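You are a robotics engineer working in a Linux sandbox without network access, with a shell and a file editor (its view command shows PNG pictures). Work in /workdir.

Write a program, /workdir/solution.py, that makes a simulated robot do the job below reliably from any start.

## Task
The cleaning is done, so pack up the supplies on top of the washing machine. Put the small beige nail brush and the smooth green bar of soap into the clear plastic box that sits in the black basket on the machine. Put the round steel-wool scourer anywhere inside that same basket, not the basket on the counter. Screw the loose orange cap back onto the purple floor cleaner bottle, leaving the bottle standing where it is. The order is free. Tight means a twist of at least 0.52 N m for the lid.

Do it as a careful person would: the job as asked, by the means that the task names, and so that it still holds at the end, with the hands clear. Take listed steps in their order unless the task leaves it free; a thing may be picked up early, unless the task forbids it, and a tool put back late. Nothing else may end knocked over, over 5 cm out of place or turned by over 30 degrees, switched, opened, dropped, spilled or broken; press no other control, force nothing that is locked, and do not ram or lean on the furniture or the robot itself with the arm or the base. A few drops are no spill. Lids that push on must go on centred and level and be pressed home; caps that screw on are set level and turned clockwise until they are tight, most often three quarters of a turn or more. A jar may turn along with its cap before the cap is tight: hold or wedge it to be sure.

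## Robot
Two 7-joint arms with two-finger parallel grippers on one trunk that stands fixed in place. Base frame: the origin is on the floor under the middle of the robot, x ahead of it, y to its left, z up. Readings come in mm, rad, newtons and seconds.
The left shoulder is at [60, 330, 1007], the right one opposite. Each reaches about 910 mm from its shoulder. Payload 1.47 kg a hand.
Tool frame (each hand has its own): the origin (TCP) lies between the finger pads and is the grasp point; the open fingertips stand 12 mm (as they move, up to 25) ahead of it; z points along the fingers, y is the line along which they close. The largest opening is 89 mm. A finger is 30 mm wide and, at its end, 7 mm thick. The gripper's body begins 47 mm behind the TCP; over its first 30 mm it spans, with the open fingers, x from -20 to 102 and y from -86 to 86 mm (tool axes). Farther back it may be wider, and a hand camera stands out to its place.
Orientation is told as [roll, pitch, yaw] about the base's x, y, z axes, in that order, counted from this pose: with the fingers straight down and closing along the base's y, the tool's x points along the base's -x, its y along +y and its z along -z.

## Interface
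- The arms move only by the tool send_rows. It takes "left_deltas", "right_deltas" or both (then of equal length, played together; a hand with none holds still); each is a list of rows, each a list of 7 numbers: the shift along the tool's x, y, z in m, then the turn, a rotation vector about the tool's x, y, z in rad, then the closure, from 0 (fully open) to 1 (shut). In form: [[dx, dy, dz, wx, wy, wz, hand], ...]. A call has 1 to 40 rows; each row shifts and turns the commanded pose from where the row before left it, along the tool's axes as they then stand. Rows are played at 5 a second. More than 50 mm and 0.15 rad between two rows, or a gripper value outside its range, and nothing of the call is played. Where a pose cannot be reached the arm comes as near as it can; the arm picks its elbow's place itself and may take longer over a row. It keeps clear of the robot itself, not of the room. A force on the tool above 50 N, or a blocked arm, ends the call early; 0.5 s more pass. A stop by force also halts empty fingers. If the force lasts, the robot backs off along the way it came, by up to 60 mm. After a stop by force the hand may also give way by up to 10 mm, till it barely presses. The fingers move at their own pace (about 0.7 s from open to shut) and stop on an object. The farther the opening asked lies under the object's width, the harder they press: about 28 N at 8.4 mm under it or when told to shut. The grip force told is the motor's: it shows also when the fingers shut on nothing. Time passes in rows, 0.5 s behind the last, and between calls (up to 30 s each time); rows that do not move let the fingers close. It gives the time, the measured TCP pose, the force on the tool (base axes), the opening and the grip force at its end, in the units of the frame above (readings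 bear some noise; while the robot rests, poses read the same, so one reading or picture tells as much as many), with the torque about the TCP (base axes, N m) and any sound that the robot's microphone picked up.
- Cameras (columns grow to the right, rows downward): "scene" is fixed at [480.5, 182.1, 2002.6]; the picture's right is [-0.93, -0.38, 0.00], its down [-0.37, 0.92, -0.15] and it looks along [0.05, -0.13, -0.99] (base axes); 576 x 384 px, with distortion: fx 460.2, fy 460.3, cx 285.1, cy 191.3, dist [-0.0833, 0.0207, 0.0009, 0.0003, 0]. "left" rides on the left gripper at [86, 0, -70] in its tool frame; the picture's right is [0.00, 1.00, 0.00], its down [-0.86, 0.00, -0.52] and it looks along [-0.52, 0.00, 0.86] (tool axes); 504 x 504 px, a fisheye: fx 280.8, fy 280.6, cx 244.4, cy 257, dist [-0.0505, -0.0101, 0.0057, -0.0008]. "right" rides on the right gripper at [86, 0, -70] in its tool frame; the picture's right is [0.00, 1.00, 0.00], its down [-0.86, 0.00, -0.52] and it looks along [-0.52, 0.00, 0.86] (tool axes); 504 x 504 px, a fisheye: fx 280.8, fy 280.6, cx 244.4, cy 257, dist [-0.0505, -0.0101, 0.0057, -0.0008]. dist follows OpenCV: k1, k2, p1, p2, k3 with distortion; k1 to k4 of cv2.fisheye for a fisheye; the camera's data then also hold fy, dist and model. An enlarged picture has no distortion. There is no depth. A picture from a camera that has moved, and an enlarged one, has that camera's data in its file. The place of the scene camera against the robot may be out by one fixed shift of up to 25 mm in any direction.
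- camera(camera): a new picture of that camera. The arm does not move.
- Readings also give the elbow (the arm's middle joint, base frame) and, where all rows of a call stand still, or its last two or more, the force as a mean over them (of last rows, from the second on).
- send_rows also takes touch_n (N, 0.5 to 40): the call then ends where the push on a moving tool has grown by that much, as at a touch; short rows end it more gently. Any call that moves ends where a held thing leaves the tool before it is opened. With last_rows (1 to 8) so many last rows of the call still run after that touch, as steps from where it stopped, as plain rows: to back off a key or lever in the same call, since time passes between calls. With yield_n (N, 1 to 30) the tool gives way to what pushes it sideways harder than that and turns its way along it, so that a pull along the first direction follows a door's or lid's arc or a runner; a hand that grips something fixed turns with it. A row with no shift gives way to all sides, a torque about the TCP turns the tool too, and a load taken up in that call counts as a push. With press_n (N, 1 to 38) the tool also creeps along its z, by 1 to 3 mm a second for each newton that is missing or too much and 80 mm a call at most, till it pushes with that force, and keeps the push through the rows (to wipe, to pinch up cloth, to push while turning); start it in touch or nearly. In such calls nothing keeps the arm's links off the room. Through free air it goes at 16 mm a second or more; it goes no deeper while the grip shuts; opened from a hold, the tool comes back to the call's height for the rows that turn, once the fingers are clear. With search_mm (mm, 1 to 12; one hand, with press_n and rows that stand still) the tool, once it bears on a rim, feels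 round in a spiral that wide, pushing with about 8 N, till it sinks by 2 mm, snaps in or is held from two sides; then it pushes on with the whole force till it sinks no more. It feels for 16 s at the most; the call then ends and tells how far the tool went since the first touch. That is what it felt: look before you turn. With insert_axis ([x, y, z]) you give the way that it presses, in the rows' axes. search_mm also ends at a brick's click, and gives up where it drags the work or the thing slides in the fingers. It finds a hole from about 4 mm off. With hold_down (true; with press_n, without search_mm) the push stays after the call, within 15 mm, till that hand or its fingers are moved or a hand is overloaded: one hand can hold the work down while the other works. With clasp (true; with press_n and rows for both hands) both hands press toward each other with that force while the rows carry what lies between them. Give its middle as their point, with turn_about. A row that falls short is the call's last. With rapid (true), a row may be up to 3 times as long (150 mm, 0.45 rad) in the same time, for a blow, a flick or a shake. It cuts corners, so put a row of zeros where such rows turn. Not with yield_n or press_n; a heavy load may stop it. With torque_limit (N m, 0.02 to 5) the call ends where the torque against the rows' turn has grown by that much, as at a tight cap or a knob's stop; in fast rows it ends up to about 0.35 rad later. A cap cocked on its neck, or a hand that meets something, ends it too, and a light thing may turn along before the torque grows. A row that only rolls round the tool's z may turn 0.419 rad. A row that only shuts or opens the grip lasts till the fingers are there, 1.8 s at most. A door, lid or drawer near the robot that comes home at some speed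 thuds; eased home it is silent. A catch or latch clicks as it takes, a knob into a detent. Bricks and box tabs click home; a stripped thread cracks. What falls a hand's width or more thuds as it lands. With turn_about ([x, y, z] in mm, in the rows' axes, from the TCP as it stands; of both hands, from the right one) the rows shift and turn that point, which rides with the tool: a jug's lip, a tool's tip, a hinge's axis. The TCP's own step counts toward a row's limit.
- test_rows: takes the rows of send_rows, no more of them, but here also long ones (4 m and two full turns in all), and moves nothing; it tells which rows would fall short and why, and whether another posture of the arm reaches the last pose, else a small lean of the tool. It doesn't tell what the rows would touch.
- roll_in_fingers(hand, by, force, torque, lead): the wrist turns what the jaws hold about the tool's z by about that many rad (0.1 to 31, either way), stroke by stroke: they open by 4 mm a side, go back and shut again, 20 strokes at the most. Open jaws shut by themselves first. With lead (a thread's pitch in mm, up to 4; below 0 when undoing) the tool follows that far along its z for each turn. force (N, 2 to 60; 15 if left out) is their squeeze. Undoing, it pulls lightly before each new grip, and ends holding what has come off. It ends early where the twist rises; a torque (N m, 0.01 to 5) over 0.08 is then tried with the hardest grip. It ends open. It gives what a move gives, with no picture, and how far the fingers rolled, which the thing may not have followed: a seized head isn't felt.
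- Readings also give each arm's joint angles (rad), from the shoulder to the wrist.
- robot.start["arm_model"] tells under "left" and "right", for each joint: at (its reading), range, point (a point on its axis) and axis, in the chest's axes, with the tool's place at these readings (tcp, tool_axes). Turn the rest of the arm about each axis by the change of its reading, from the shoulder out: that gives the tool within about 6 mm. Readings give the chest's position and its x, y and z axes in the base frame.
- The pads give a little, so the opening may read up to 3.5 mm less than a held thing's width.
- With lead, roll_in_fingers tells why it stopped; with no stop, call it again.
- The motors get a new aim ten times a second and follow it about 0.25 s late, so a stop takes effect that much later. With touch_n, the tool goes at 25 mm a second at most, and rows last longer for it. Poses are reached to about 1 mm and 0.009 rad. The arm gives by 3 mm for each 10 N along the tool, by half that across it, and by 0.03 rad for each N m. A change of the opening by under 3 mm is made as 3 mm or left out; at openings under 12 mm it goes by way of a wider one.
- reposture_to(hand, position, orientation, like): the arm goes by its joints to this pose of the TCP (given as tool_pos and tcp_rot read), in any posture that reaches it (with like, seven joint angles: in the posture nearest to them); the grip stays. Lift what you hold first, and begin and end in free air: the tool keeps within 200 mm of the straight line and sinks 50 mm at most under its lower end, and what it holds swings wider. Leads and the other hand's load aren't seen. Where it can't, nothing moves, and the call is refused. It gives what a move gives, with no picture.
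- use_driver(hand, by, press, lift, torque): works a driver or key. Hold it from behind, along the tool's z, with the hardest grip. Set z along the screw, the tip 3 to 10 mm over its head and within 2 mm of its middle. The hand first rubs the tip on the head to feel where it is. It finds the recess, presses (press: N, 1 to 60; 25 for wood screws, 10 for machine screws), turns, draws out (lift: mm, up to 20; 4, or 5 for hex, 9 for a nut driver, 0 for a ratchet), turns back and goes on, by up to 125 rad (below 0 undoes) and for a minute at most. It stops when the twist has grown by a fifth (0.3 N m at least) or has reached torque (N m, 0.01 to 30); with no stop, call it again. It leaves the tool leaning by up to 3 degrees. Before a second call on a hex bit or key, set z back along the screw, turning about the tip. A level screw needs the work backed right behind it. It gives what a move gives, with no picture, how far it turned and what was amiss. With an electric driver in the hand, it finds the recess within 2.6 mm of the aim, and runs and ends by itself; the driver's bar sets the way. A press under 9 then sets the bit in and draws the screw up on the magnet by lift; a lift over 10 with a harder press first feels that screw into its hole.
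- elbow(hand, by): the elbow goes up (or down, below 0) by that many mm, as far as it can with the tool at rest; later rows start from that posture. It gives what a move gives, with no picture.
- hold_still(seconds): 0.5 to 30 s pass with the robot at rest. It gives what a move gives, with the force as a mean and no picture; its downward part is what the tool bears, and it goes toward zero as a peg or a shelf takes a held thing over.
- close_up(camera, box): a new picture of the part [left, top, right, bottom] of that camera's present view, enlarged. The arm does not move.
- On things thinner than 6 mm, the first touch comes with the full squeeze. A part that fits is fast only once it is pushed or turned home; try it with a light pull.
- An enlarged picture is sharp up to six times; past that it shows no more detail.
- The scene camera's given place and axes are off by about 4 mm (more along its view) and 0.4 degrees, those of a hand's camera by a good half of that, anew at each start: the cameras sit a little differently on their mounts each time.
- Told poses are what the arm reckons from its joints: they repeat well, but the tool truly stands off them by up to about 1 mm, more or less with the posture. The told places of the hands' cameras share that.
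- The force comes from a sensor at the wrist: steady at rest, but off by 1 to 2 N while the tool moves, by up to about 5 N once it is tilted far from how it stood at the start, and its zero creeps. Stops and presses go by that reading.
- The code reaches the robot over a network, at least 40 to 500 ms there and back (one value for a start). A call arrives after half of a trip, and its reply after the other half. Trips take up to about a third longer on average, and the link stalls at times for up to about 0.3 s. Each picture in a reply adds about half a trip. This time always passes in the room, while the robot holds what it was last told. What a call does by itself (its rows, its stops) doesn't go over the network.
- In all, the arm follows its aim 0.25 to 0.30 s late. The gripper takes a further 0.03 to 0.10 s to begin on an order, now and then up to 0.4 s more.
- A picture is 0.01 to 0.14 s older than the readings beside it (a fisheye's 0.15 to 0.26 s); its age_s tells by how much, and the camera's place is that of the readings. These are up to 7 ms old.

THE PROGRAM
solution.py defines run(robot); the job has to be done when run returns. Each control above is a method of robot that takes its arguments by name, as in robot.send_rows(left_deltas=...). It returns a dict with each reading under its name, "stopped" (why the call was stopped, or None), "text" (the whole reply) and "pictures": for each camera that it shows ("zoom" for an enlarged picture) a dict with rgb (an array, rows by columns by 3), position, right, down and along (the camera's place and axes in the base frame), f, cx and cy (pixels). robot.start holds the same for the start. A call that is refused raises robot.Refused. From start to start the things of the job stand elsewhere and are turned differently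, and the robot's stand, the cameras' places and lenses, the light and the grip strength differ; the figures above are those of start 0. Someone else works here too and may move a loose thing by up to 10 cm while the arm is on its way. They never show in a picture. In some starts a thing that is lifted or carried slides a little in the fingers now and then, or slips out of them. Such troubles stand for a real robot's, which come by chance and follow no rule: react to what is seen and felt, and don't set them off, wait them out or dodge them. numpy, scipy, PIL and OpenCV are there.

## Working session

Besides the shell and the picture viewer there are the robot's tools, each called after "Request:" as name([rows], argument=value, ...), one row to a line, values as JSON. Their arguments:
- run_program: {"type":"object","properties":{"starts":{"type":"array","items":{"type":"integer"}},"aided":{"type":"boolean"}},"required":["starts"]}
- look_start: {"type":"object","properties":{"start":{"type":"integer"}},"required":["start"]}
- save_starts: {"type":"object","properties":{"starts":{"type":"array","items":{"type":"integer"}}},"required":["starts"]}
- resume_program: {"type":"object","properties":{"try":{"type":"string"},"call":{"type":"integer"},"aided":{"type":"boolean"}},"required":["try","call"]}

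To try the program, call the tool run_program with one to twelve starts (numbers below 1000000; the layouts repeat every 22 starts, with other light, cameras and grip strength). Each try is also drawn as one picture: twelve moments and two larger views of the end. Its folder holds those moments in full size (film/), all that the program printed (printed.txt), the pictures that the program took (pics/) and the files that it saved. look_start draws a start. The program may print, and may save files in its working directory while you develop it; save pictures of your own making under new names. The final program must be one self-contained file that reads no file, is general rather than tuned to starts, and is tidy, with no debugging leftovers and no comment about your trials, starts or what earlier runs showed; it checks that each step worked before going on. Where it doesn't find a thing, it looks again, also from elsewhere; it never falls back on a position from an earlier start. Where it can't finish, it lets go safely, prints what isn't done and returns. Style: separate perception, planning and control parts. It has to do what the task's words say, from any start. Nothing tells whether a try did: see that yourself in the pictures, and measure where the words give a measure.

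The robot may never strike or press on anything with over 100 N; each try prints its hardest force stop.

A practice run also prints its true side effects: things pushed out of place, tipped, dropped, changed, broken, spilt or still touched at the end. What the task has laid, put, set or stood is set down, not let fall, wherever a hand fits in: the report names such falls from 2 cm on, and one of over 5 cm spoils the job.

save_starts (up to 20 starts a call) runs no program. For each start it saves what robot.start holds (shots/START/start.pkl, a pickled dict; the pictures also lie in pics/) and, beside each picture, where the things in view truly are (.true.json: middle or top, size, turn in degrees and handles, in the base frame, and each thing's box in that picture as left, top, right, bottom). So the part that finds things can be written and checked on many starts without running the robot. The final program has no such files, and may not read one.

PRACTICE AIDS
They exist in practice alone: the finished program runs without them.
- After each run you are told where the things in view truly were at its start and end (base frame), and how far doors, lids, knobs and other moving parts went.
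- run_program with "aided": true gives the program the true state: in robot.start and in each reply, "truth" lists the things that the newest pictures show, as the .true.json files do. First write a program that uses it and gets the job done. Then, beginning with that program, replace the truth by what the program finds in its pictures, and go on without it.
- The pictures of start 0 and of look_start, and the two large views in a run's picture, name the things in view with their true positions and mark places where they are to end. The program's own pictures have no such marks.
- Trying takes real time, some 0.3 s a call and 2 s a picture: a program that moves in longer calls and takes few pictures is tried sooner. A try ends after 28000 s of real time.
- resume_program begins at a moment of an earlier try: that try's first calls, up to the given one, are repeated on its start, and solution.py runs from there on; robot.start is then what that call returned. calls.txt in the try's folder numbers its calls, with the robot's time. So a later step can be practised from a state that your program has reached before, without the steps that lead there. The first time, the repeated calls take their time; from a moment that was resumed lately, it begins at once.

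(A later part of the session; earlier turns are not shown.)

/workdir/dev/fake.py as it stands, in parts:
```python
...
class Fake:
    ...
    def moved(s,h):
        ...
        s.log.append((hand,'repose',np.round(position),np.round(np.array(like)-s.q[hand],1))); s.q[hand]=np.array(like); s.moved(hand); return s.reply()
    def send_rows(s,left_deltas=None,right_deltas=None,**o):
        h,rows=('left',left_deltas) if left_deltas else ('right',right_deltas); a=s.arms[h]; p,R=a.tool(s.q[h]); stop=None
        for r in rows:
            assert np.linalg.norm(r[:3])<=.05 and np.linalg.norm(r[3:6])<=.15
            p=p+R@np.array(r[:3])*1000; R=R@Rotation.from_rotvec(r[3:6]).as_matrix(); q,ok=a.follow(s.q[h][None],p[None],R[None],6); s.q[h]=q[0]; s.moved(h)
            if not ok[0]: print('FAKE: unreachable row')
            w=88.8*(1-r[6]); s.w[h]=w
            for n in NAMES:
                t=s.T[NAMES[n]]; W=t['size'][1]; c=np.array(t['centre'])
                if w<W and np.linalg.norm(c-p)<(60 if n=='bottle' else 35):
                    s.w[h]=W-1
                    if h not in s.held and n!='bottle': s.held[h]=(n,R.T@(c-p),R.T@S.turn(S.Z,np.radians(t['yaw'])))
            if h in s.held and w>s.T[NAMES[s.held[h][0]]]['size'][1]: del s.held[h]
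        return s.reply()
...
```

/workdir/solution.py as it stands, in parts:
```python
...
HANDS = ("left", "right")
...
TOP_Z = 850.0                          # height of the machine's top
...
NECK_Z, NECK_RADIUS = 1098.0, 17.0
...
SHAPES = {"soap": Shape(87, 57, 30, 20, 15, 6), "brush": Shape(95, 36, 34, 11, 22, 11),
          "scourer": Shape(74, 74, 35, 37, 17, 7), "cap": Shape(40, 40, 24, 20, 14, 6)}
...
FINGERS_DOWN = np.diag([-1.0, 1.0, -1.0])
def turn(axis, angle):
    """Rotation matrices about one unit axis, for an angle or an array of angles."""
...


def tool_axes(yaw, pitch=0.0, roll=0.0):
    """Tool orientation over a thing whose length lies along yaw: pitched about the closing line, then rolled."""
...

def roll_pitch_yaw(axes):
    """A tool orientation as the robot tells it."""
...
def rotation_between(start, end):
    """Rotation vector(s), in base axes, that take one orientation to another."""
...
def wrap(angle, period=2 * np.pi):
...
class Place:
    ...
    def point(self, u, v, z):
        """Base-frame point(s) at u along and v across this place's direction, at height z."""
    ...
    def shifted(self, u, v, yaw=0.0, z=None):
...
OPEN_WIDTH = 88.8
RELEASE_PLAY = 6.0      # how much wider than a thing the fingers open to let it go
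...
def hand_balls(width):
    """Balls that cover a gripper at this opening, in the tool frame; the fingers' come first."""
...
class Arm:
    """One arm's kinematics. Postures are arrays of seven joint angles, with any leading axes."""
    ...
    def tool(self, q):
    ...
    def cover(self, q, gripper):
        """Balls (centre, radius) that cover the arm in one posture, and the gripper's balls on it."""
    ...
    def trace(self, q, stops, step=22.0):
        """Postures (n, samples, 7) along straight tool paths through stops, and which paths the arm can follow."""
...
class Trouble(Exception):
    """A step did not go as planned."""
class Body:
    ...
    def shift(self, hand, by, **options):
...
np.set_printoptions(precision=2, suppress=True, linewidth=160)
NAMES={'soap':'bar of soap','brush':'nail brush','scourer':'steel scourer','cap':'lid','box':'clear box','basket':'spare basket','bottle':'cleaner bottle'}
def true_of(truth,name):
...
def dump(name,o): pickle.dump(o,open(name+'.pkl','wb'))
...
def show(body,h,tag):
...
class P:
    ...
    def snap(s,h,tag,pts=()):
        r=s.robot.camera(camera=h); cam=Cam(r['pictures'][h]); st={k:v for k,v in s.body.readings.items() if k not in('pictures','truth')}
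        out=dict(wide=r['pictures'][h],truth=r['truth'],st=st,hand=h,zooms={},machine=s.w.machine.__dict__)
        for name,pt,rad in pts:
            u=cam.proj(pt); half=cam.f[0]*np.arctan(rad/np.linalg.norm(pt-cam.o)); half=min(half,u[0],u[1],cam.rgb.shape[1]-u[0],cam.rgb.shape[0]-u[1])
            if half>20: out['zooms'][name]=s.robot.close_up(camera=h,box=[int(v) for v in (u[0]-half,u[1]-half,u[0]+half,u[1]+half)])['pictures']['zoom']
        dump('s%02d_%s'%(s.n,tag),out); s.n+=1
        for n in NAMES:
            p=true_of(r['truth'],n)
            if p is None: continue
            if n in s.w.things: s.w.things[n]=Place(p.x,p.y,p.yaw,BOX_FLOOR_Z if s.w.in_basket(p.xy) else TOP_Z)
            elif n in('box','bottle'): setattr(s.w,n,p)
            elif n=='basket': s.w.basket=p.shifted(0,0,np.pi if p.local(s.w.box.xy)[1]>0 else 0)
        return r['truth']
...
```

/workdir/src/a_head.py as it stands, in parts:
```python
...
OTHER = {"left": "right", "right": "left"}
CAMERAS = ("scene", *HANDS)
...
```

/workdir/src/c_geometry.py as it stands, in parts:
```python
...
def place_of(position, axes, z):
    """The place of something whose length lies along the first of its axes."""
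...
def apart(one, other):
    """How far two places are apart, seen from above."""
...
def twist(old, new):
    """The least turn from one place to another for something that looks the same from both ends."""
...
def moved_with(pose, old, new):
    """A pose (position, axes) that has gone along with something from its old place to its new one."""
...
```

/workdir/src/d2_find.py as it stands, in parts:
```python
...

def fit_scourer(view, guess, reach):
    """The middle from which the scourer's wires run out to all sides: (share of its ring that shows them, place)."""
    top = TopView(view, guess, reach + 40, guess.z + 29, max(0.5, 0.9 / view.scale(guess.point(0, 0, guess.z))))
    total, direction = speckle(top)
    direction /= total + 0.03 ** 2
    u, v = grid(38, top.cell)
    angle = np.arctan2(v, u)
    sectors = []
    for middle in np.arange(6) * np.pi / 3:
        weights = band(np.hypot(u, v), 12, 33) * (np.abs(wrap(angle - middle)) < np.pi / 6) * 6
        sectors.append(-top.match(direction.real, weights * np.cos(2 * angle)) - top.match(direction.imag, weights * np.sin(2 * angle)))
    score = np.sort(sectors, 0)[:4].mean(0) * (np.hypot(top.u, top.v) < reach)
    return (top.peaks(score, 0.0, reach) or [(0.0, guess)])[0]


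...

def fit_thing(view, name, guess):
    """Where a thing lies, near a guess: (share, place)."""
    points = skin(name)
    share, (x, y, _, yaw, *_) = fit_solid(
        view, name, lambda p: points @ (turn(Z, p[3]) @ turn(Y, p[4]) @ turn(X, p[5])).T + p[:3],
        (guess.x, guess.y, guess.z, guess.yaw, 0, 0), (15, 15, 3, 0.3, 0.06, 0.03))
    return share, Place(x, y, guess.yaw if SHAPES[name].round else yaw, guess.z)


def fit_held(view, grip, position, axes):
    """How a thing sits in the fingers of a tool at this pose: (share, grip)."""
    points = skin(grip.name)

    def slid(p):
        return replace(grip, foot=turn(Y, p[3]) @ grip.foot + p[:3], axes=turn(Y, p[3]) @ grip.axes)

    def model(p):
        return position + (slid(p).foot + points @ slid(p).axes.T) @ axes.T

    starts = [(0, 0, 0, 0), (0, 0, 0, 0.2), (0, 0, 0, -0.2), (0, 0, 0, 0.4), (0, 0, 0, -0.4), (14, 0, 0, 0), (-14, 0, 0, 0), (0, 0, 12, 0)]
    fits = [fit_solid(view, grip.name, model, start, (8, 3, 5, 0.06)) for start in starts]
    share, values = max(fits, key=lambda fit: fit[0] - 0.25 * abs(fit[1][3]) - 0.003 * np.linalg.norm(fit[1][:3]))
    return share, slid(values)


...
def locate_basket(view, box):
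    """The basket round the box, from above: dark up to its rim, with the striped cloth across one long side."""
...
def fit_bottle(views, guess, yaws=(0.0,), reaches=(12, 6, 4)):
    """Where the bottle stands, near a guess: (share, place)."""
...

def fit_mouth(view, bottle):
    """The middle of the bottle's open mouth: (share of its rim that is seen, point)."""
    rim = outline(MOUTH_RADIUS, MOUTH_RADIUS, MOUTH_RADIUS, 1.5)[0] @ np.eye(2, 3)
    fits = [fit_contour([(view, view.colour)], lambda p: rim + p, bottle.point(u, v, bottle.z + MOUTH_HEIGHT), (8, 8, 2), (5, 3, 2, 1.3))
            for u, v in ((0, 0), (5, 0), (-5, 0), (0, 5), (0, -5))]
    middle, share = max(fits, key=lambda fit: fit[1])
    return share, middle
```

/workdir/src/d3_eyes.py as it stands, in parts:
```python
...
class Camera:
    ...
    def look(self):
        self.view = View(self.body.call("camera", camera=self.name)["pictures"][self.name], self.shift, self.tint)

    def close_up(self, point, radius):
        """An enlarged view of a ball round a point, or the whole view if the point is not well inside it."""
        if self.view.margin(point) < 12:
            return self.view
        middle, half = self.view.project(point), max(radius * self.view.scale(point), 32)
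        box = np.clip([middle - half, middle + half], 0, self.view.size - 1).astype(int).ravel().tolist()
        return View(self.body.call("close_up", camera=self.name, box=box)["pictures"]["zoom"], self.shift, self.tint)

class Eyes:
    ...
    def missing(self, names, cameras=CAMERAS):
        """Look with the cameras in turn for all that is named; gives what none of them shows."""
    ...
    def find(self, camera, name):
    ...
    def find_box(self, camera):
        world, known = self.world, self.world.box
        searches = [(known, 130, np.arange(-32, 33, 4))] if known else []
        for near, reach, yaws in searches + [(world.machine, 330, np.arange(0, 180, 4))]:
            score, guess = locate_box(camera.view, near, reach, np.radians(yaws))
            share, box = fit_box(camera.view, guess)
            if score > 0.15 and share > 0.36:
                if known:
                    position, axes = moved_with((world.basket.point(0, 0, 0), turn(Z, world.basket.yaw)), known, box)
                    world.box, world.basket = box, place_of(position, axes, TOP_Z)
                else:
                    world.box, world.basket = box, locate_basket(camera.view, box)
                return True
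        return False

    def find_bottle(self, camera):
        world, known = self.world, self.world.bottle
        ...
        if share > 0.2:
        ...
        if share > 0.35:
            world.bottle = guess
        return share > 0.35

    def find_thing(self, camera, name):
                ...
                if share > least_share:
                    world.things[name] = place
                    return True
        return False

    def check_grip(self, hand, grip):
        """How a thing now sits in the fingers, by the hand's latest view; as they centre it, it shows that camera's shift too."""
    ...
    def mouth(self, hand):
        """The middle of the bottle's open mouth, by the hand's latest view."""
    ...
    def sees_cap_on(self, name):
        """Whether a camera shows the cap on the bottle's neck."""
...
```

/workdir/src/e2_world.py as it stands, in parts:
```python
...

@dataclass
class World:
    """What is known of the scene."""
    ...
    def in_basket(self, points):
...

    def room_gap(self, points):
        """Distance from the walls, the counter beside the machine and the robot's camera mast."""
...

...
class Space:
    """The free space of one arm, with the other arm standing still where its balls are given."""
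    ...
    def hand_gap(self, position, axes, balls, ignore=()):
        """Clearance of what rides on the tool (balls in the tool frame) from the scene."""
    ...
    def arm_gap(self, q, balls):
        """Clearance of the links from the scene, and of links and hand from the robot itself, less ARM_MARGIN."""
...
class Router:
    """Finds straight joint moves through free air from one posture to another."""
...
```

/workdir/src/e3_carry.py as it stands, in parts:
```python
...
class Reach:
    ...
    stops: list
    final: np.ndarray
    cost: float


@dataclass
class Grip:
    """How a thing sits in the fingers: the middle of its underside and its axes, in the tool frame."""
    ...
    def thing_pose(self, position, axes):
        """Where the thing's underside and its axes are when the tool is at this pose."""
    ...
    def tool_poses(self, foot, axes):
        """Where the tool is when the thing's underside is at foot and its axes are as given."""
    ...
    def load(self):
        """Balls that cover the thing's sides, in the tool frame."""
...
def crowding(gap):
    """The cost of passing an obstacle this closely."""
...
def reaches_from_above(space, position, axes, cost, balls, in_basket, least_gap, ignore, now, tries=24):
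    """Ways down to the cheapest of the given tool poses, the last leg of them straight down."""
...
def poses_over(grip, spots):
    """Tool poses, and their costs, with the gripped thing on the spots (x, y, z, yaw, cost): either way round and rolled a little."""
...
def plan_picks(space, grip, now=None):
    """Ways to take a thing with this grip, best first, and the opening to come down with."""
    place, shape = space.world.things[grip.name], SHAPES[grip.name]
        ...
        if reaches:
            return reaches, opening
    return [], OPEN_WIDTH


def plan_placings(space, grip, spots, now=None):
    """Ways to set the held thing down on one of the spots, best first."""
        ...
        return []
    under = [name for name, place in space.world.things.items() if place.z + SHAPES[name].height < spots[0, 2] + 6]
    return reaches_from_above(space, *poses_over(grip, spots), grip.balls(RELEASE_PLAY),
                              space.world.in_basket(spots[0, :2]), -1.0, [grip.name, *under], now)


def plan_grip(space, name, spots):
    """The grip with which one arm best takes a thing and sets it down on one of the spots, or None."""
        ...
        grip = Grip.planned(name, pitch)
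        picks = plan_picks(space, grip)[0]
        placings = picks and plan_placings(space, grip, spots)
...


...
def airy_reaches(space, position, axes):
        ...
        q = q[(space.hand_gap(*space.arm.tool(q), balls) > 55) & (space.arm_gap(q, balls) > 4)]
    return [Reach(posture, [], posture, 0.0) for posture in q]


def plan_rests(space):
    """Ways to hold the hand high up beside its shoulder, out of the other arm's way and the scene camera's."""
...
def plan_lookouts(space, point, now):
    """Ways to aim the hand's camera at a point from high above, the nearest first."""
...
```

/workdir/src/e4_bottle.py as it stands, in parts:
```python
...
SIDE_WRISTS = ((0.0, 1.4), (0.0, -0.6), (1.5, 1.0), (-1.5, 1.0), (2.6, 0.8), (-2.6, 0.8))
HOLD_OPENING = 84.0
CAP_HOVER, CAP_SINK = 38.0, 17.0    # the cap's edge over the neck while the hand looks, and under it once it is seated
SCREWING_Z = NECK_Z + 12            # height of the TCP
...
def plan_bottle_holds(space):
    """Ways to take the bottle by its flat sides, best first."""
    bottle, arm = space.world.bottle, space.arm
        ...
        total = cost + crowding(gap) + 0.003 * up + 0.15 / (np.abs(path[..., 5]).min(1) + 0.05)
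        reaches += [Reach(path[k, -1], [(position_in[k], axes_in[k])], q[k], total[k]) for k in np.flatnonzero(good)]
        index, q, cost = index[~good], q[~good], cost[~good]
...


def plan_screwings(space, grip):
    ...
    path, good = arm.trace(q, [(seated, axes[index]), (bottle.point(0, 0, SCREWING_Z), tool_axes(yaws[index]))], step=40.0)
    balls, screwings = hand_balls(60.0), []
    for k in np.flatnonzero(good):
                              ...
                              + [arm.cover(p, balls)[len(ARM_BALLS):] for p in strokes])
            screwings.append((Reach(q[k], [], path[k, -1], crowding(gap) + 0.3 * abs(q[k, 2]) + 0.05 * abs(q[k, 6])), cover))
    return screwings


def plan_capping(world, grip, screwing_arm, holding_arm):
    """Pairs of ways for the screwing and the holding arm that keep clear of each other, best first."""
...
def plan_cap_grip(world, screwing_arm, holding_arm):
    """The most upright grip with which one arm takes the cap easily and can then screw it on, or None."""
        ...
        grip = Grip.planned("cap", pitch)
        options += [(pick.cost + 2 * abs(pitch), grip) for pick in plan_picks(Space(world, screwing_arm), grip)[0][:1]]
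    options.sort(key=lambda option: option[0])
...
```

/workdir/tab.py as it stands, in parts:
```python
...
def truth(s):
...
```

```bash
cd /workdir && python3 - <<'E'
import pickle
d=pickle.load(open('runs/011_start45/s09_capped.pkl','rb')); print([k for k in d['st']]); print(d['st']['text'][:1500])
def sub(f,a,b):
    s=open(f).read(); assert s.count(a)==1,(f,a,s.count(a)); open(f,'w').write(s.replace(a,b))
sub('src/e3_carry.py','''    final: np.ndarray
    cost: float
''','''    final: np.ndarray
    cost: float = 0.0
    opening: float = OPEN_WIDTH     # of the empty hand on those legs
''')
sub('src/e3_carry.py','Reach(posture, [], posture, 0.0)','Reach(posture, [], posture)')
sub('src/e3_carry.py','best first, and the opening to come down with."""','best first."""')
sub('src/e3_carry.py','''            return reaches, opening
    return [], OPEN_WIDTH''','''            return [replace(reach, opening=opening) for reach in reaches]
    return []''')
sub('src/e3_carry.py','picks = plan_picks(space, grip)[0]','picks = plan_picks(space, grip)')
sub('src/e4_bottle.py','grip)[0][:1]]','grip)[:1]]')
sub('src/e3_carry.py','''    under = [name for name, place in space.world.things.items() if place.z + SHAPES[name].height < spots[0, 2] + 6]
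    return reaches_from_above(space, *poses_over(grip, spots), grip.balls(RELEASE_PLAY),
                              space.world.in_basket(spots[0, :2]), -1.0, [grip.name, *under], now)
''','''    reaches = reaches_from_above(space, *poses_over(grip, spots), grip.balls(RELEASE_PLAY), space.world.in_basket(spots[0, :2]),
                                 -1.0, [grip.name, *space.world.things_under(spots[0, 2])], now)
    return [replace(reach, opening=SHAPES[grip.name].width + RELEASE_PLAY) for reach in reaches]


def can_follow(space, reach, now, stops, balls, ignore):
    """Whether corrected stops are near enough to those of a reach, and the arm gets through them freely from where it is."""
    (planned, planned_axes), (position, axes) = reach.stops[-1], stops[-1]
    if np.linalg.norm(position - planned) > 20 or np.linalg.norm(rotation_between(planned_axes, axes)) > 0.25:
        return False
    (path,), (good,) = space.arm.trace(now[None], stops)
    return good and space.hand_gap(*space.arm.tool(path), balls, ("top", *ignore)).min() > -2 and space.arm_gap(path, balls).min() > -6
''')
sub('src/e2_world.py','''    def room_gap(self, points):''','''    def things_under(self, z):
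        """The things that something set down at this height would lie on top of."""
        return [name for name, place in self.things.items() if place.z + SHAPES[name].height < z + 6]

    def room_gap(self, points):''')
sub('src/e4_bottle.py','axes_in[k])], q[k], total[k]) for','axes_in[k])], q[k], total[k], HOLD_OPENING) for')
sub('src/e4_bottle.py','''            screwings.append((Reach(q[k], [], path[k, -1], crowding(gap) + 0.3 * abs(q[k, 2]) + 0.05 * abs(q[k, 6])), cover))''',
'''            cost = crowding(gap) + 0.3 * abs(q[k, 2]) + 0.05 * abs(q[k, 6])
            screwings.append((Reach(q[k], [], path[k, -1], cost, SCREWING_OPENING), cover))''')
sub('src/e4_bottle.py','hand_balls(60.0), []','hand_balls(SCREWING_OPENING), []')
sub('src/e4_bottle.py','HOLD_OPENING = 84.0','HOLD_OPENING, SCREWING_OPENING = 84.0, 58.0')
sub('src/e3_carry.py','''@dataclass
class Reach:''','''@dataclass(eq=False)
class Reach:''')

sub('src/d3_eyes.py','''                if known:
                    position, axes = moved_with((world.basket.point(0, 0, 0), turn(Z, world.basket.yaw)), known, box)
                    world.box, world.basket = box, place_of(position, axes, TOP_Z)
                else:
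                    world.box, world.basket = box, locate_basket(camera.view, box)
''','''                if known:
                    world.move_box(camera.surer(known, box))
                else:
                    world.box, world.basket = box, locate_basket(camera.view, box)
''')
sub('src/d3_eyes.py','''            world.bottle = guess
        return share > 0.35
''','''            world.bottle = camera.surer(known, guess)
        return share > 0.35 or (share > 0.25 and known is not None and apart(known, guess) < 15)

    def check_bottle(self):
        """Measure the bottle with both hands' cameras, which see it from two sides."""
        if not self.missing(["bottle"], [*HANDS, "scene"]):
            for hand in HANDS:
                self.cameras[hand].look()
            share, bottle = fit_bottle([self.cameras[hand].view for hand in HANDS], self.world.bottle, (0.0, 0.2, -0.2))
            if share > 0.28:
                self.world.bottle = bottle
                return
        raise Trouble("the bottle is no longer there")
''')
sub('src/d3_eyes.py','world.things[name] = place','world.things[name] = camera.surer(known, place)')
sub('src/d3_eyes.py','''self.shift, self.tint)


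class Eyes:''','''self.shift, self.tint)

    def surer(self, known, seen):
        """The place to keep: the distant scene camera overrules what is known only where something has clearly moved."""
        unmoved = known is not None and apart(known, seen) < 14 and abs(twist(known, seen)) < 0.25
        return known if self.name == "scene" and unmoved else seen


class Eyes:''')
sub('src/e2_world.py','''    def room_gap(self, points):''','''    def move_box(self, box):
        """Take a new place for the box; the basket goes with it, and so does what lies in it if it has clearly moved."""
        def along(place):
            return place_of(*moved_with((place.point(0, 0, 0), turn(Z, place.yaw)), self.box, box), place.z)

        if apart(self.box, box) > 12:
            self.things.update({name: along(place) for name, place in self.things.items() if self.in_basket(place.xy)})
        self.basket, self.box = along(self.basket), box

    def room_gap(self, points):''')
E
cat > src/f1_control.py <<'E'


# ======================================================================================
# Control: the robot's calls
# ======================================================================================

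class Body:
    """The robot's controls, with its latest readings. A call that is stopped when no stop was looked for is a trouble."""

    def __init__(self, robot):
        self.robot = robot
        self.readings = dict(robot.start)
        self.arms = {hand: Arm(robot.start, hand) for hand in HANDS}
        self.closure = dict.fromkeys(HANDS, 0.0)

    def call(self, control, may_stop=False, **arguments):
        try:
            reply = getattr(self.robot, control)(**arguments)
        except self.robot.Refused as refusal:
            raise Trouble(f"{control} was refused: {refusal}") from None
        self.readings.update(reply)
        if reply["stopped"] and not may_stop:
            raise Trouble(reply["stopped"])
        return reply

    def pose(self, hand):
        axes = Rotation.from_euler("xyz", self.readings[f"{hand}_tcp_rot"]).as_matrix() @ FINGERS_DOWN
        return np.array(self.readings[f"{hand}_tool_pos"], float), axes

    def joints(self, hand):
        return np.array(self.readings[f"{hand}_joint angles"], float)

    def width(self, hand):
        return float(self.readings[f"{hand}_gripper_width"])

    def squeezes(self, hand):
        return self.readings[f"{hand}_finger_force"] > 3

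    def balls(self, hand):
        """Balls (centre, radius) that cover one arm and its gripper as they stand."""
        return self.arms[hand].cover(self.joints(hand), hand_balls(self.width(hand)))

    def send(self, hand, rows, **options):
        """Play rows; tells whether they were cut short."""
        for first in range(0, len(rows), 40):
            batch = [[float(value) for value in row] for row in rows[first:first + 40]]
            if self.call("send_rows", **{f"{hand}_deltas": batch}, **options)["stopped"]:
                return True
        return False

    def glide(self, hand, stops, step=12.0, **options):
        """Move the tool in straight lines through the given poses."""
        position, axes = self.pose(hand)
        rows = []
        for end, end_axes in stops:
            spin = axes.T @ rotation_between(axes, end_axes)
            count = int(np.ceil(max(np.linalg.norm(end - position) / step, np.linalg.norm(spin) / 0.08, 1)))
            for _ in range(count):
                rows.append([*(axes.T @ (end - position) / count / 1000), *(spin / count), self.closure[hand]])
                axes = axes @ Rotation.from_rotvec(spin / count).as_matrix()
            position = end
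        return self.send(hand, rows, **options)

    def feel(self, hand, position, axes, step=3.0):
        """Move gently toward a pose till the tool touches something; gives how far short of the pose it is then."""
        touched = self.glide(hand, [(position, axes)], step, may_stop=True, touch_n=3)
        return float(np.linalg.norm(self.pose(hand)[0] - position)) if touched else 0.0

    def press_down(self, hand, **options):
        down = self.pose(hand)[1].T @ -Z
        self.send(hand, [[0, 0, 0, 0, 0, 0, self.closure[hand]]] * 5, may_stop=True, press_n=8, insert_axis=down.tolist(), **options)

    def set_opening(self, hand, *widths, rise=0.0):
        """Go through the given openings, rising by so much on the way."""
        step = self.pose(hand)[1].T @ Z * rise / len(widths) / 1000
        closures = np.clip(1 - np.array(widths) / OPEN_WIDTH, 0, 1)
        self.closure[hand] = closures[-1]
        self.send(hand, [[*step, 0, 0, 0, closure] for closure in closures] + [[0, 0, 0, 0, 0, 0, closures[-1]]])

    def repose(self, hand, q):
        """Go to a posture by the joints."""
        position, axes = self.arms[hand].tool(q)
        self.call("reposture_to", hand=hand, position=position.tolist(), orientation=roll_pitch_yaw(axes), like=q.tolist())

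    def roll(self, hand, **arguments):
        """Turn what is between the fingers; gives how far, and whether it ended at the twist asked for."""
        reply = self.call("roll_in_fingers", may_stop=True, hand=hand, force=20, **arguments)
        self.closure[hand] = 0.75 if self.squeezes(hand) else 1 - self.width(hand) / OPEN_WIDTH
        return abs(reply["fingers rolled"]), "rose to the torque" in (reply["stopped"] or "")
E
cat > src/f2_skills.py <<'E'


# ======================================================================================
# Control: the hands' skills
# ======================================================================================

LOOKS = 4               # how often a way in is planned anew because a look shows a change
SQUEEZE = 12.0          # how far under a thing's width the opening is asked
BOTTLE_THICKNESS = 60.0
TIGHTENING_TWISTS = (0.7, 0.6, 0.6)     # N m; the lower ones are for fingers that slip at the first
THREAD_PITCH, LEAST_TURN = 3.0, 2.5     # a cap that binds after less of a turn is cocked


class Hands:
    """What the arms can do. It knows what each hand holds, and the way out for a hand that has gone in among the things."""

    def __init__(self, body, eyes):
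        self.body, self.eyes, self.world = body, eyes, eyes.world
        self.grips, self.exits = {}, {}
        self.resting = set()

    def space(self, hand):
        return Space(self.world, self.body.arms[hand], self.body.balls(OTHER[hand]))

    def travel(self, hand, reaches):
        """Go through free air to the entry of the first reach that there is a way to, and give that reach."""
        grip, space = self.grips.get(hand), self.space(hand)
        balls = grip.balls() if grip else hand_balls(OPEN_WIDTH)
        for reach in itertools.islice((reach for reach in reaches if space.arm_gap(reach.entry, balls) > -4), 6):
            route = Router(space, self.body.joints(hand), reach.entry, balls, over_machine=bool(grip)).route()
            if route:
                self.resting.discard(hand)
                for q in route:
                    self.body.repose(hand, q)
                return reach
        raise Trouble(f"the {hand} arm finds no way")

    def rest(self, hand):
        if hand not in self.resting:
            self.travel(hand, plan_rests(self.space(hand)))
            self.resting.add(hand)

    def enter(self, hand, reach, aim, ignore):
        """Follow a reach up to its last leg; before each leg aim() looks and corrects its stops. Gives the last stop, or None."""
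        entry = self.body.pose(hand)
        self.exits[hand] = (reach.opening, [entry])
        for leg in range(len(reach.stops)):
            stops = aim()
            balls = self.grips[hand].balls(RELEASE_PLAY) if hand in self.grips else hand_balls(reach.opening)
            if not can_follow(self.space(hand), reach, self.body.joints(hand), stops, balls, ignore):
                self.withdraw(hand)
                return None
            if leg == 0 and hand not in self.grips:
                self.body.set_opening(hand, reach.opening)
            self.exits[hand] = (reach.opening, stops[-2::-1] + [entry])
            self.body.glide(hand, stops[:-1])
        return stops[-1]

    def withdraw(self, hand):
        """Come out the way the hand went in; a hand that is not to carry anything lets go first."""
        if hand in self.exits:
            opening, way = self.exits[hand]
            if hand not in self.grips:
                self.body.set_opening(hand, *np.linspace(self.body.width(hand), opening, 4)[1:])
            height = self.body.pose(hand)[0][2]
            self.body.glide(hand, [stop for stop in way[:-1] if stop[0][2] > height] + way[-1:])
            del self.exits[hand]
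        if hand not in self.grips and self.body.width(hand) < OPEN_WIDTH - 3:
            self.body.set_opening(hand, OPEN_WIDTH)

    def recover(self):
        """After a trouble: note what has been lost, and get the hands out from among the things, the last one in first."""
        self.body.call("hold_still", may_stop=True, seconds=1.0)
        self.grips = {hand: grip for hand, grip in self.grips.items() if self.body.squeezes(hand)}
        for hand in [*reversed(self.exits), *HANDS]:
            self.withdraw(hand)

    def require_load(self, hand):
        if not self.body.squeezes(hand):
            raise Trouble(f"the {self.grips[hand].name} has slipped out of the fingers")

    def pick(self, hand, grip):
        name, body, world = grip.name, self.body, self.world

        def aim():
            if name in self.eyes.missing([name, "bottle"], [hand]):
                raise Trouble(f"the {name} is no longer there")
            return [moved_with(stop, planned, world.things[name]) for stop in reach.stops]

        for _ in range(LOOKS):
            planned = world.things[name]
            reach = self.travel(hand, plan_picks(self.space(hand), grip, body.joints(hand)))
            if goal := self.enter(hand, reach, aim, [name]):
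                break
        else:
            raise Trouble(f"there is no room to take the {name}")
        short = body.feel(hand, *goal, step=5.0)
        if short > 11:
            raise Trouble(f"the fingers met something on their way down to the {name}")
        if short:
            body.glide(hand, [(goal[0] + (short + 2) * Z, goal[1])])
        width = SHAPES[name].width
        if name == "scourer":
            # it bulges in the grip: rising meanwhile keeps it from pressing on a button beneath
            body.set_opening(hand, width + 2)
            body.set_opening(hand, 68, 60, 52, 44, rise=6.0)
        else:
            body.set_opening(hand, width - SQUEEZE)
        if not body.squeezes(hand) or body.width(hand) > width + 6:
            raise Trouble(f"the fingers did not get hold of the {name}")
        self.grips[hand] = grip
        del world.things[name]
        self.withdraw(hand)
        self.require_load(hand)

    def place(self, hand, find_spots):
        """Set the held thing down on one of the spots that find_spots(world, name) gives."""
        name, body, world, camera = self.grips[hand].name, self.body, self.world, self.eyes.cameras[hand]

        def aim():
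            self.require_load(hand)
            camera.look()
            self.grips[hand] = self.eyes.check_grip(hand, self.grips[hand])
            if world.in_basket(spots[0, :2]) and not self.eyes.find(camera, "box"):
                raise Trouble("the box is no longer there")
            return [self.grips[hand].tool_poses(*moved_with(grip.thing_pose(*stop), box, world.box)) for stop in reach.stops]

        for _ in range(LOOKS):
            grip, box, spots = self.grips[hand], world.box, find_spots(world, name)
            reach = self.travel(hand, plan_placings(self.space(hand), grip, spots, body.joints(hand)))
            if goal := self.enter(hand, reach, aim, world.things_under(spots[0, 2])):
                break
        else:
            raise Trouble(f"there is no room to set the {name} down")
        short = body.feel(hand, goal[0] - 36 * Z, goal[1]) - 36
        self.require_load(hand)
        if short > 14:
            raise Trouble(f"the {name} met something on its way down")
        world.things[name] = place_of(*self.grips.pop(hand).thing_pose(*body.pose(hand)), spots[0, 2])
        self.withdraw(hand)

    def hold_bottle(self, hand):
        """Bring a hand over the bottle's neck, and let the other one take hold of the bottle."""
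        holder, body, world = OTHER[hand], self.body, self.world

        def aim():
            self.eyes.check_bottle()
            return [moved_with(stop, planned, world.bottle) for stop in hold.stops]

        for _ in range(LOOKS):
            self.rest(holder)
            planned = world.bottle
            pairs = plan_capping(world, self.grips.get(hand, Grip.planned("cap", 0.0)), body.arms[hand], body.arms[holder])
            hover = self.travel(hand, dict.fromkeys(screwing for _, screwing, _ in pairs))
            if self.eyes.missing(["bottle"], [hand, "scene", holder]):
                raise Trouble("the bottle is no longer there")
            if apart(planned, world.bottle) < 10 and abs(twist(planned, world.bottle)) < 0.2:
                hold = self.travel(holder, [hold for _, screwing, hold in pairs if screwing is hover])
                if goal := self.enter(holder, hold, aim, []):
                    break
        else:
            raise Trouble("there is no room to hold the bottle")
        if body.feel(holder, *goal, step=5.0) > 15:
            raise Trouble("the fingers met something on their way to the bottle")
        body.set_opening(holder, BOTTLE_THICKNESS + 8)
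        body.set_opening(holder, BOTTLE_THICKNESS - 10)
        if not body.squeezes(holder) or abs(body.width(holder) - BOTTLE_THICKNESS) > 8:
            raise Trouble("the fingers did not get hold of the bottle")
        self.exits[hand] = (hover.opening, [body.pose(hand)])

    def seat_cap(self, hand):
        """Set the held cap level on the neck, let it go there, and bring the fingers upright round it."""
        body, (opening, (hover,)) = self.body, self.exits[hand]

        def seated():
            self.require_load(hand)
            return grip.thing_pose(*body.pose(hand))[0][2] < NECK_Z - CAP_SINK / 2

        for _ in range(3):
            self.require_load(hand)
            self.eyes.cameras[hand].look()
            grip = self.grips[hand] = self.eyes.check_grip(hand, self.grips[hand])
            x, y, _ = self.eyes.mouth(hand)
            yaw = place_of(*grip.thing_pose(*body.pose(hand)), NECK_Z).yaw
            position, axes = grip.tool_poses(np.array([x, y, NECK_Z + 8]), turn(Z, yaw))
            body.glide(hand, [(position + 20 * Z, axes), (position, axes)])
            self.exits[hand] = (opening, [(position + 20 * Z, axes), hover])
            body.feel(hand, position - (CAP_SINK + 16) * Z, axes)
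            for search in ({}, {"search_mm": 5}):
                if not seated():
                    body.press_down(hand, **search)
            if seated():
                break
            body.glide(hand, self.exits[hand][1])
        else:
            raise Trouble("the cap does not go onto the neck")
        x, y, _ = self.grips.pop(hand).thing_pose(*body.pose(hand))[0]
        body.set_opening(hand, opening)
        body.glide(hand, [(np.array([x, y, SCREWING_Z]), tool_axes(yaw))], step=4.0)

    def tighten_cap(self, hand):
        """Turn the seated cap till it is tight; one that binds at once is taken off again."""
        body, turned = self.body, 0.0
        for torque in TIGHTENING_TWISTS:
            rolled, tight = body.roll(hand, by=9.0, torque=torque, lead=THREAD_PITCH)
            turned += rolled
            if tight:
                break
        if not tight or turned < LEAST_TURN:
            body.roll(hand, by=-min(turned, 6.0) - 2.0, lead=-THREAD_PITCH)
            body.set_opening(hand, SHAPES["cap"].width - SQUEEZE)
            self.grips[hand] = Grip.planned("cap", 0.0)
        position, axes = body.pose(hand)
        self.exits[hand] = (SCREWING_OPENING, [(position + (CAP_HOVER + CAP_SINK) * Z, axes)])
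        if hand in self.grips:
            raise Trouble("the cap does not screw on properly")
E
cat > src/z_run.py <<'E'


# ======================================================================================
# The job
# ======================================================================================

GOALS = {"cap": "the cap is not screwed tight on the bottle", "soap": "the soap is not in the box",
         "brush": "the nail brush is not in the box", "scourer": "the scourer is not in the basket"}
ATTEMPTS = 5
LOOKOUTS = ((-150, -150), (-150, 150), (100, -150), (100, 150))    # on the machine's top


class Job:
    """The steps of the job, each of them checked and, where it went wrong, tried again."""

    def __init__(self, robot):
        self.body = Body(robot)
        self.eyes = Eyes(self.body)
        self.hands, self.world = Hands(self.body, self.eyes), self.eyes.world
        self.cap_tight = False

    def nearest_hands(self, place):
        return sorted(HANDS, key=lambda hand: np.linalg.norm(self.body.arms[hand].shoulder[:2] - place.xy))

    def seek(self, names, cameras=CAMERAS):
        """Look from where the cameras are, then with the arms out of the way, then from over each part of the machine."""
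        names = self.eyes.missing(names, cameras)
        free = [hand for hand in HANDS if hand not in self.hands.grips]
        if names:
            for hand in free:
                self.hands.rest(hand)
            names = self.eyes.missing(names)
        for place in (self.world.machine.shifted(*lookout) for lookout in LOOKOUTS):
            for hand in [hand for hand in self.nearest_hands(place) if hand in free][:1] if names else []:
                lookouts = plan_lookouts(self.hands.space(hand), place.point(0, 0, TOP_Z), self.body.joints(hand))
                if lookouts:
                    self.hands.travel(hand, lookouts)
                    names = self.eyes.missing(names, [hand])
                    self.hands.rest(hand)
        if names:
            raise Trouble(f"the {' and the '.join(names)} cannot be found")

    def relay_spots(self, world, name):
        return relay_spots(world, name, [arm.shoulder for arm in self.body.arms.values()])

    def take(self, name, hands, choose):
        """Pick a thing up with the first of the hands for which choose(hand) has a grip; gives that hand, or None."""
        for hand in hands:
            if grip := choose(hand):
                self.hands.rest(OTHER[hand])
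                self.hands.pick(hand, grip)
                return hand
        return None

    def grip_for(self, name, find_spots):
        return lambda hand: plan_grip(Space(self.world, self.body.arms[hand]), name, find_spots(self.world, name))

    def fetch(self, name, goal, choose):
        """Get a thing into a hand that can bring it to its goal, if need be by way of a free spot on the machine."""
        hand = self.take(name, self.nearest_hands(goal), choose)
        if hand is None:
            helper = self.take(name, self.nearest_hands(self.world.things[name]), self.grip_for(name, self.relay_spots))
            if helper:
                self.hands.place(helper, self.relay_spots)
                self.seek([name], [helper, "scene"])
                hand = self.take(name, self.nearest_hands(goal), choose)
        if hand is None:
            raise Trouble(f"neither hand can take the {name}")
        return hand

    def empty_hands(self):
        for hand in list(self.hands.grips):
            self.hands.place(hand, self.relay_spots)

    def packed(self, name):
        place = self.world.things.get(name)
        return place is not None and (self.world.in_basket if name == "scourer" else self.world.in_box)(place.xy)

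    def pack(self, name):
        self.seek(["box", name])
        if not self.packed(name):
            hand = self.fetch(name, self.world.box, self.grip_for(name, packing_spots))
            self.hands.place(hand, packing_spots)
            self.seek([name], [hand, "scene"])
            if not self.packed(name):
                raise Trouble(GOALS[name])

    def screw_cap_on(self):
        arms = self.body.arms
        self.seek(["bottle", "cap"])
        hand = self.fetch("cap", self.world.bottle, lambda hand: plan_cap_grip(self.world, arms[hand], arms[OTHER[hand]]))
        self.hands.hold_bottle(hand)
        self.hands.seat_cap(hand)
        self.hands.tighten_cap(hand)
        self.hands.withdraw(hand)
        self.hands.withdraw(OTHER[hand])
        if not (self.eyes.sees_cap_on(hand) or self.eyes.sees_cap_on(OTHER[hand])):
            raise Trouble("the cap is not to be seen on the bottle")

    def attempt(self, step, *arguments):
        """Try a step till it works, from a safe state each time; tells whether it did."""
        for attempt in range(ATTEMPTS):
            try:
                if attempt or self.hands.exits:
                    self.hands.recover()
                step(*arguments)
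                return True
            except Trouble as trouble:
                print(f"Trouble: {trouble}")
        return False

    def do(self, name):
        self.empty_hands()
        self.screw_cap_on() if name == "cap" else self.pack(name)

    def finish(self):
        self.empty_hands()
        for hand in HANDS:
            self.hands.rest(hand)

    def work(self):
        """Do all that can be done; gives the names of what is left."""
        self.eyes.missing(["box"], ["scene"])
        self.eyes.missing(["bottle", *SHAPES], [*HANDS, "scene"])
        if not self.attempt(self.seek, ["box", "bottle"]):
            return list(GOALS)
        left = [name for name in GOALS if not self.attempt(self.do, name)]
        self.attempt(self.finish)
        return left


def run(robot):
    try:
        left = Job(robot).work()
    except Trouble as trouble:
        print(f"Trouble: {trouble}")
        left = list(GOALS)
    print("Not done: " + "; ".join(GOALS[name] for name in left) if left else "All is packed, and the cap is tight.")
E
cat > build.sh <<'E'
#!/bin/bash
# build.sh [dev file ...]: solution.py from src (plus dev additions)
cd /workdir; cat src/*.py "$@" > solution.py; python3 -m py_compile solution.py && wc -l solution.py
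E
chmod +x build.sh; ./build.sh; python3 -m pyflakes solution.py 2>/dev/null | head
```

```text
['stopped', 'text', 'time_s', 'left_tool_pos', 'left_tcp_rot', 'left_wrist_force', 'left_ft_torque', 'left_gripper_width', 'left_finger_force', 'left_joint angles', 'left_elbow', 'right_tool_pos', 'right_tcp_rot', 'right_wrist_force', 'right_ft_torque', 'right_gripper_width', 'right_finger_force', 'right_joint angles', 'right_elbow', 'chest position', 'chest axes', 'arm_model', 'left_mean force', 'right_mean force', "left joints allow a turn about the tool's z of", "right joints allow a turn about the tool's z of", 'stopped in row 16 (right hand)', 'stopped in row 9 (left hand)', 'the left tool went since the first touch', 'fingers rolled', 'strokes']
time_s: 93.3
left_tool_pos: [391.4, 191.7, 1160.8]
left_tcp_rot: [0.014, -0.004, 2.721]
left_wrist_force: [0.3, 0.1, -0.3]
left_ft_torque: [-0.02, 0.05, 0.0]
left_gripper_width: 62.4
left_finger_force: 0.1
left_joint angles: [0.035, -0.363, 0.262, 1.827, 0.106, 1.67, -0.129]
left_elbow: [3.2, 318.2, 1298.8]
right_tool_pos: [363.0, 190.3, 961.2]
right_tcp_rot: [0.002, -0.784, 0.0]
right_wrist_force: [-2.8, 0.2, -0.1]
right_ft_torque: [0.0, 0.05, 0.0]
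right_gripper_width: 58.4
right_finger_force: 22.3
right_joint angles: [1.215, 0.307, 0.054, 1.838, -0.97, 0.979, -1.312]
right_elbow: [105.9, -199.1, 1269.8]
left joints allow a turn about the tool's z of: [3.142, -3.84]
chest position: [0.1, 0.1, 1007.0]
chest axes: [[1.0, 0.0, 0.0], [0.0, 1.0, 0.0], [0.0, 0.0, 1.0]]
1863 solution.py
```

```bash
cd /workdir && cat > dev/log.py <<'E'


# ---- dev logging (not part of the final program)
import pickle, time as _time, traceback
np.set_printoptions(precision=1, suppress=True, linewidth=200)
_NAMES={'soap':'bar of soap','brush':'nail brush','scourer':'steel scourer','cap':'lid','box':'clear box','basket':'spare basket','bottle':'cleaner bottle'}
class _L:
    f=None; truth={}; n=0; t=0; pics=[]; fresh=set()
def _log(*a):
    print(*a,file=_L.f,flush=True)
def _err(name,p):
    t=_L.truth.get(_NAMES[name])
    if p is None: return 'None'
    s='(%.0f %.0f %.0f)'%(p.x,p.y,np.degrees(p.yaw))
    if t is None: return s
    c=t.get('centre',t.get('top'))
    return s+' err (%.0f %.0f %.0f)%s'%(p.x-c[0],p.y-c[1],0 if name in('cap','scourer') else np.degrees(wrap(p.yaw-np.radians(t['yaw']),np.pi)),' tilt %s z %.0f'%(t.get('tilt'),c[2]))
def _note(r):
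    for t in r.get('truth') or []:
        o=_L.truth.get(t['name']); _L.truth[t['name']]=t
class _Rob:
    def __init__(s,r): s.r=r; s.start=r.start; s.Refused=r.Refused; _note(r.start)
    def __getattr__(s,c):
        def f(**k):
            try: r=getattr(s.r,c)(**k)
            except s.Refused as e: _log('  REFUSED',c,e); raise
            _L.n+=1; _note(r); _L.t=r.get('time_s',_L.t)
            if c in('camera','close_up'):
                _L.pics.append(dict(n=_L.n,c=c,k=k,truth=r.get('truth'),st={a:b for a,b in r.items() if a not in('pictures','truth','text')}))
                if r['stopped']: _log('  pic stopped',r['stopped'])
                return r
            h=k.get('hand') or ('left' if 'left_deltas' in k else 'right')
            o={a:b for a,b in k.items() if a in('touch_n','press_n','search_mm','by','torque')}
            _log('  #%d t%.0f %s %s %s'%(_L.n,_L.t,c[:6],h[0],o or ''),np.array(r[h+'_tool_pos']),'w',r[h+'_gripper_width'],r[h+'_finger_force'],'F',r[h+'_wrist_force'],(r['stopped'] or '').replace('the force on the tool changed by as much as was asked','TOUCH').split('; the commanded')[0][:150],*[l for l in r['text'].split('\n') if l.startswith(('fingers','strokes','sound'))or 'first touch' in l])
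            return r
        return f
def _trace(cls,name,show=None):
    g=getattr(cls,name) if cls else globals()[name]
    def f(*a,**k):
        t=_time.process_time()
        if not show: _log(name.upper(),*[x if isinstance(x,(str,list)) else '%s %.0f'%(x.name,np.degrees(np.arcsin(x.axes[2,0]))) if isinstance(x,Grip) else '' for x in a[1:]])
        r=g(*a,**k)
        if show: _log('   ',name,show(r,*a),'%.1fs'%(_time.process_time()-t) if _time.process_time()-t>1 else '')
        return r
    setattr(cls,name,f) if cls else globals().__setitem__(name,f)
def _held(r,e,h,g):
    p,R=e.body.pose(h); t=_L.truth.get(_NAMES[g.name]); s='%s change %s %.1f shift %.1f'%(g.name,r.foot-g.foot,np.degrees(rotation_between(g.axes,r.axes)[1]),e.cameras[h].shift[0])
    return s+(' err %s tilt %s'%(r.middle-R.T@(np.array(t['centre'])-p),t.get('tilt')) if t else '')
for _n in('pick','place','hold_bottle','seat_cap','tighten_cap','recover','rest'): _trace(Hands,_n)
_trace(Job,'seek')
_trace(Eyes,'find',lambda r,e,c,n:'%s by %s #%d %s'%(n,c.name,_L.n,_err(n,getattr(e.world,n) if n in('box','bottle') else e.world.things[n]) if r else 'NOT FOUND'))
_trace(Eyes,'check_grip',_held)
_trace(Eyes,'check_bottle',lambda r,e:_err('bottle',e.world.bottle))
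_trace(Eyes,'mouth',lambda r,e,h:str(r))
_trace(Eyes,'sees_cap_on',lambda r,e,h:'%s %s'%(r,_L.truth.get('lid')))
for _n in('fit_thing','fit_scourer','fit_held','fit_mouth'): _trace(None,_n,lambda r,*a:'%.2f %s'%(r[0],'(%.0f %.0f)'%(r[1].x,r[1].y) if isinstance(r[1],Place) else ''))
_trace(None,'plan_grip',lambda r,sp,n,s:'%s %s %s'%(n,sp.arm.hand,r and '%.0f'%np.degrees(np.arcsin(r.axes[2,0]))))
_run=run
_print=print
def print(*a,**k):
    _print(*a,**k)
    if 'file' not in k: _print('!!',*a,file=_L.f,flush=True)
def run(robot):
    _L.f=open('log.txt','w'); _L.truth={}; _L.n=0; _L.pics=[]
    try: _run(_Rob(robot))
    finally:
        pickle.dump(_L.pics,open('meta.pkl','wb')); _print('calls',_L.n,'time',_L.t)
E
./build.sh dev/log.py
```

```text
1930 solution.py
```

Request:
run_program(starts=[100], aided=true)

```text
start 100: the program ran to its end; ended at 310 s after 254 calls; force stops 0; side effects: spare basket was pushed out of place; picture: runs/013_start100/film.png
truly, at the start (base frame, mm): nail brush middle [740.0, -160.0, 867.0], turned 90.0 degrees; clear box top [759.0, 187.0, 858.0], turned 18.0 degrees; bar of soap middle [489.0, -161.0, 867.0], turned 92.0 degrees; steel scourer middle [452.0, 13.0, 867.0], turned 109.0 degrees; spare basket middle [765.0, 164.0, 923.0], turned 18.0 degrees; cleaner bottle middle [444.0, 209.0, 975.0], turned -3.0 degrees; washer power button middle [438.0, -52.0, 850.0], slid to -0.0 (shut 0.0, open 2.0); washer start button middle [457.0, -87.0, 850.0], slid to -0.0 (shut 0.0, open 2.0); lid middle [450.0, 110.0, 862.0], turned 0.0 degrees
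truly, at the end (base frame, mm): nail brush middle [701.0, -27.0, 867.0], turned 128.0 degrees; clear box top [800.0, 77.0, 858.0], turned -10.0 degrees; bar of soap middle [838.0, 61.0, 873.0], turned 124.0 degrees; steel scourer middle [827.0, 77.0, 905.0], turned 4.0 degrees; spare basket middle [804.0, 112.0, 923.0], turned -10.0 degrees; cleaner bottle middle [442.0, 208.0, 974.0], turned -3.0 degrees; lid middle [442.0, 208.0, 1090.0], turned 85.0 degrees
truly, parts that move: washer power button slides from 0 (shut) to 2 (open) mm: -0 at the start, -0 to -0 on the way, -0 at the end; washer start button slides from 0 (shut) to 2 (open) mm: -0 at the start, -0 to -0 on the way, -0 at the end; washing machine lid turns from 0 (shut) to 98 (open) degrees: -0 at the start, -0 to -0 on the way, -0 at the end; washer water valve turns from 0 (shut) to 90 (open) degrees: -0 at the start, -0 to -0 on the way, -0 at the end
Trouble: stopped in row 9 (left hand): the held thing left the tool; the commanded pose is now the measured one
Trouble: the brush is no longer there
Trouble: neither hand can take the brush
Trouble: neither hand can take the brush
Trouble: neither hand can take the brush
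Trouble: reposture_to was refused: it found no way there; nothing moved
Not done: the nail brush is not in the box
calls 253 time 310.5
```

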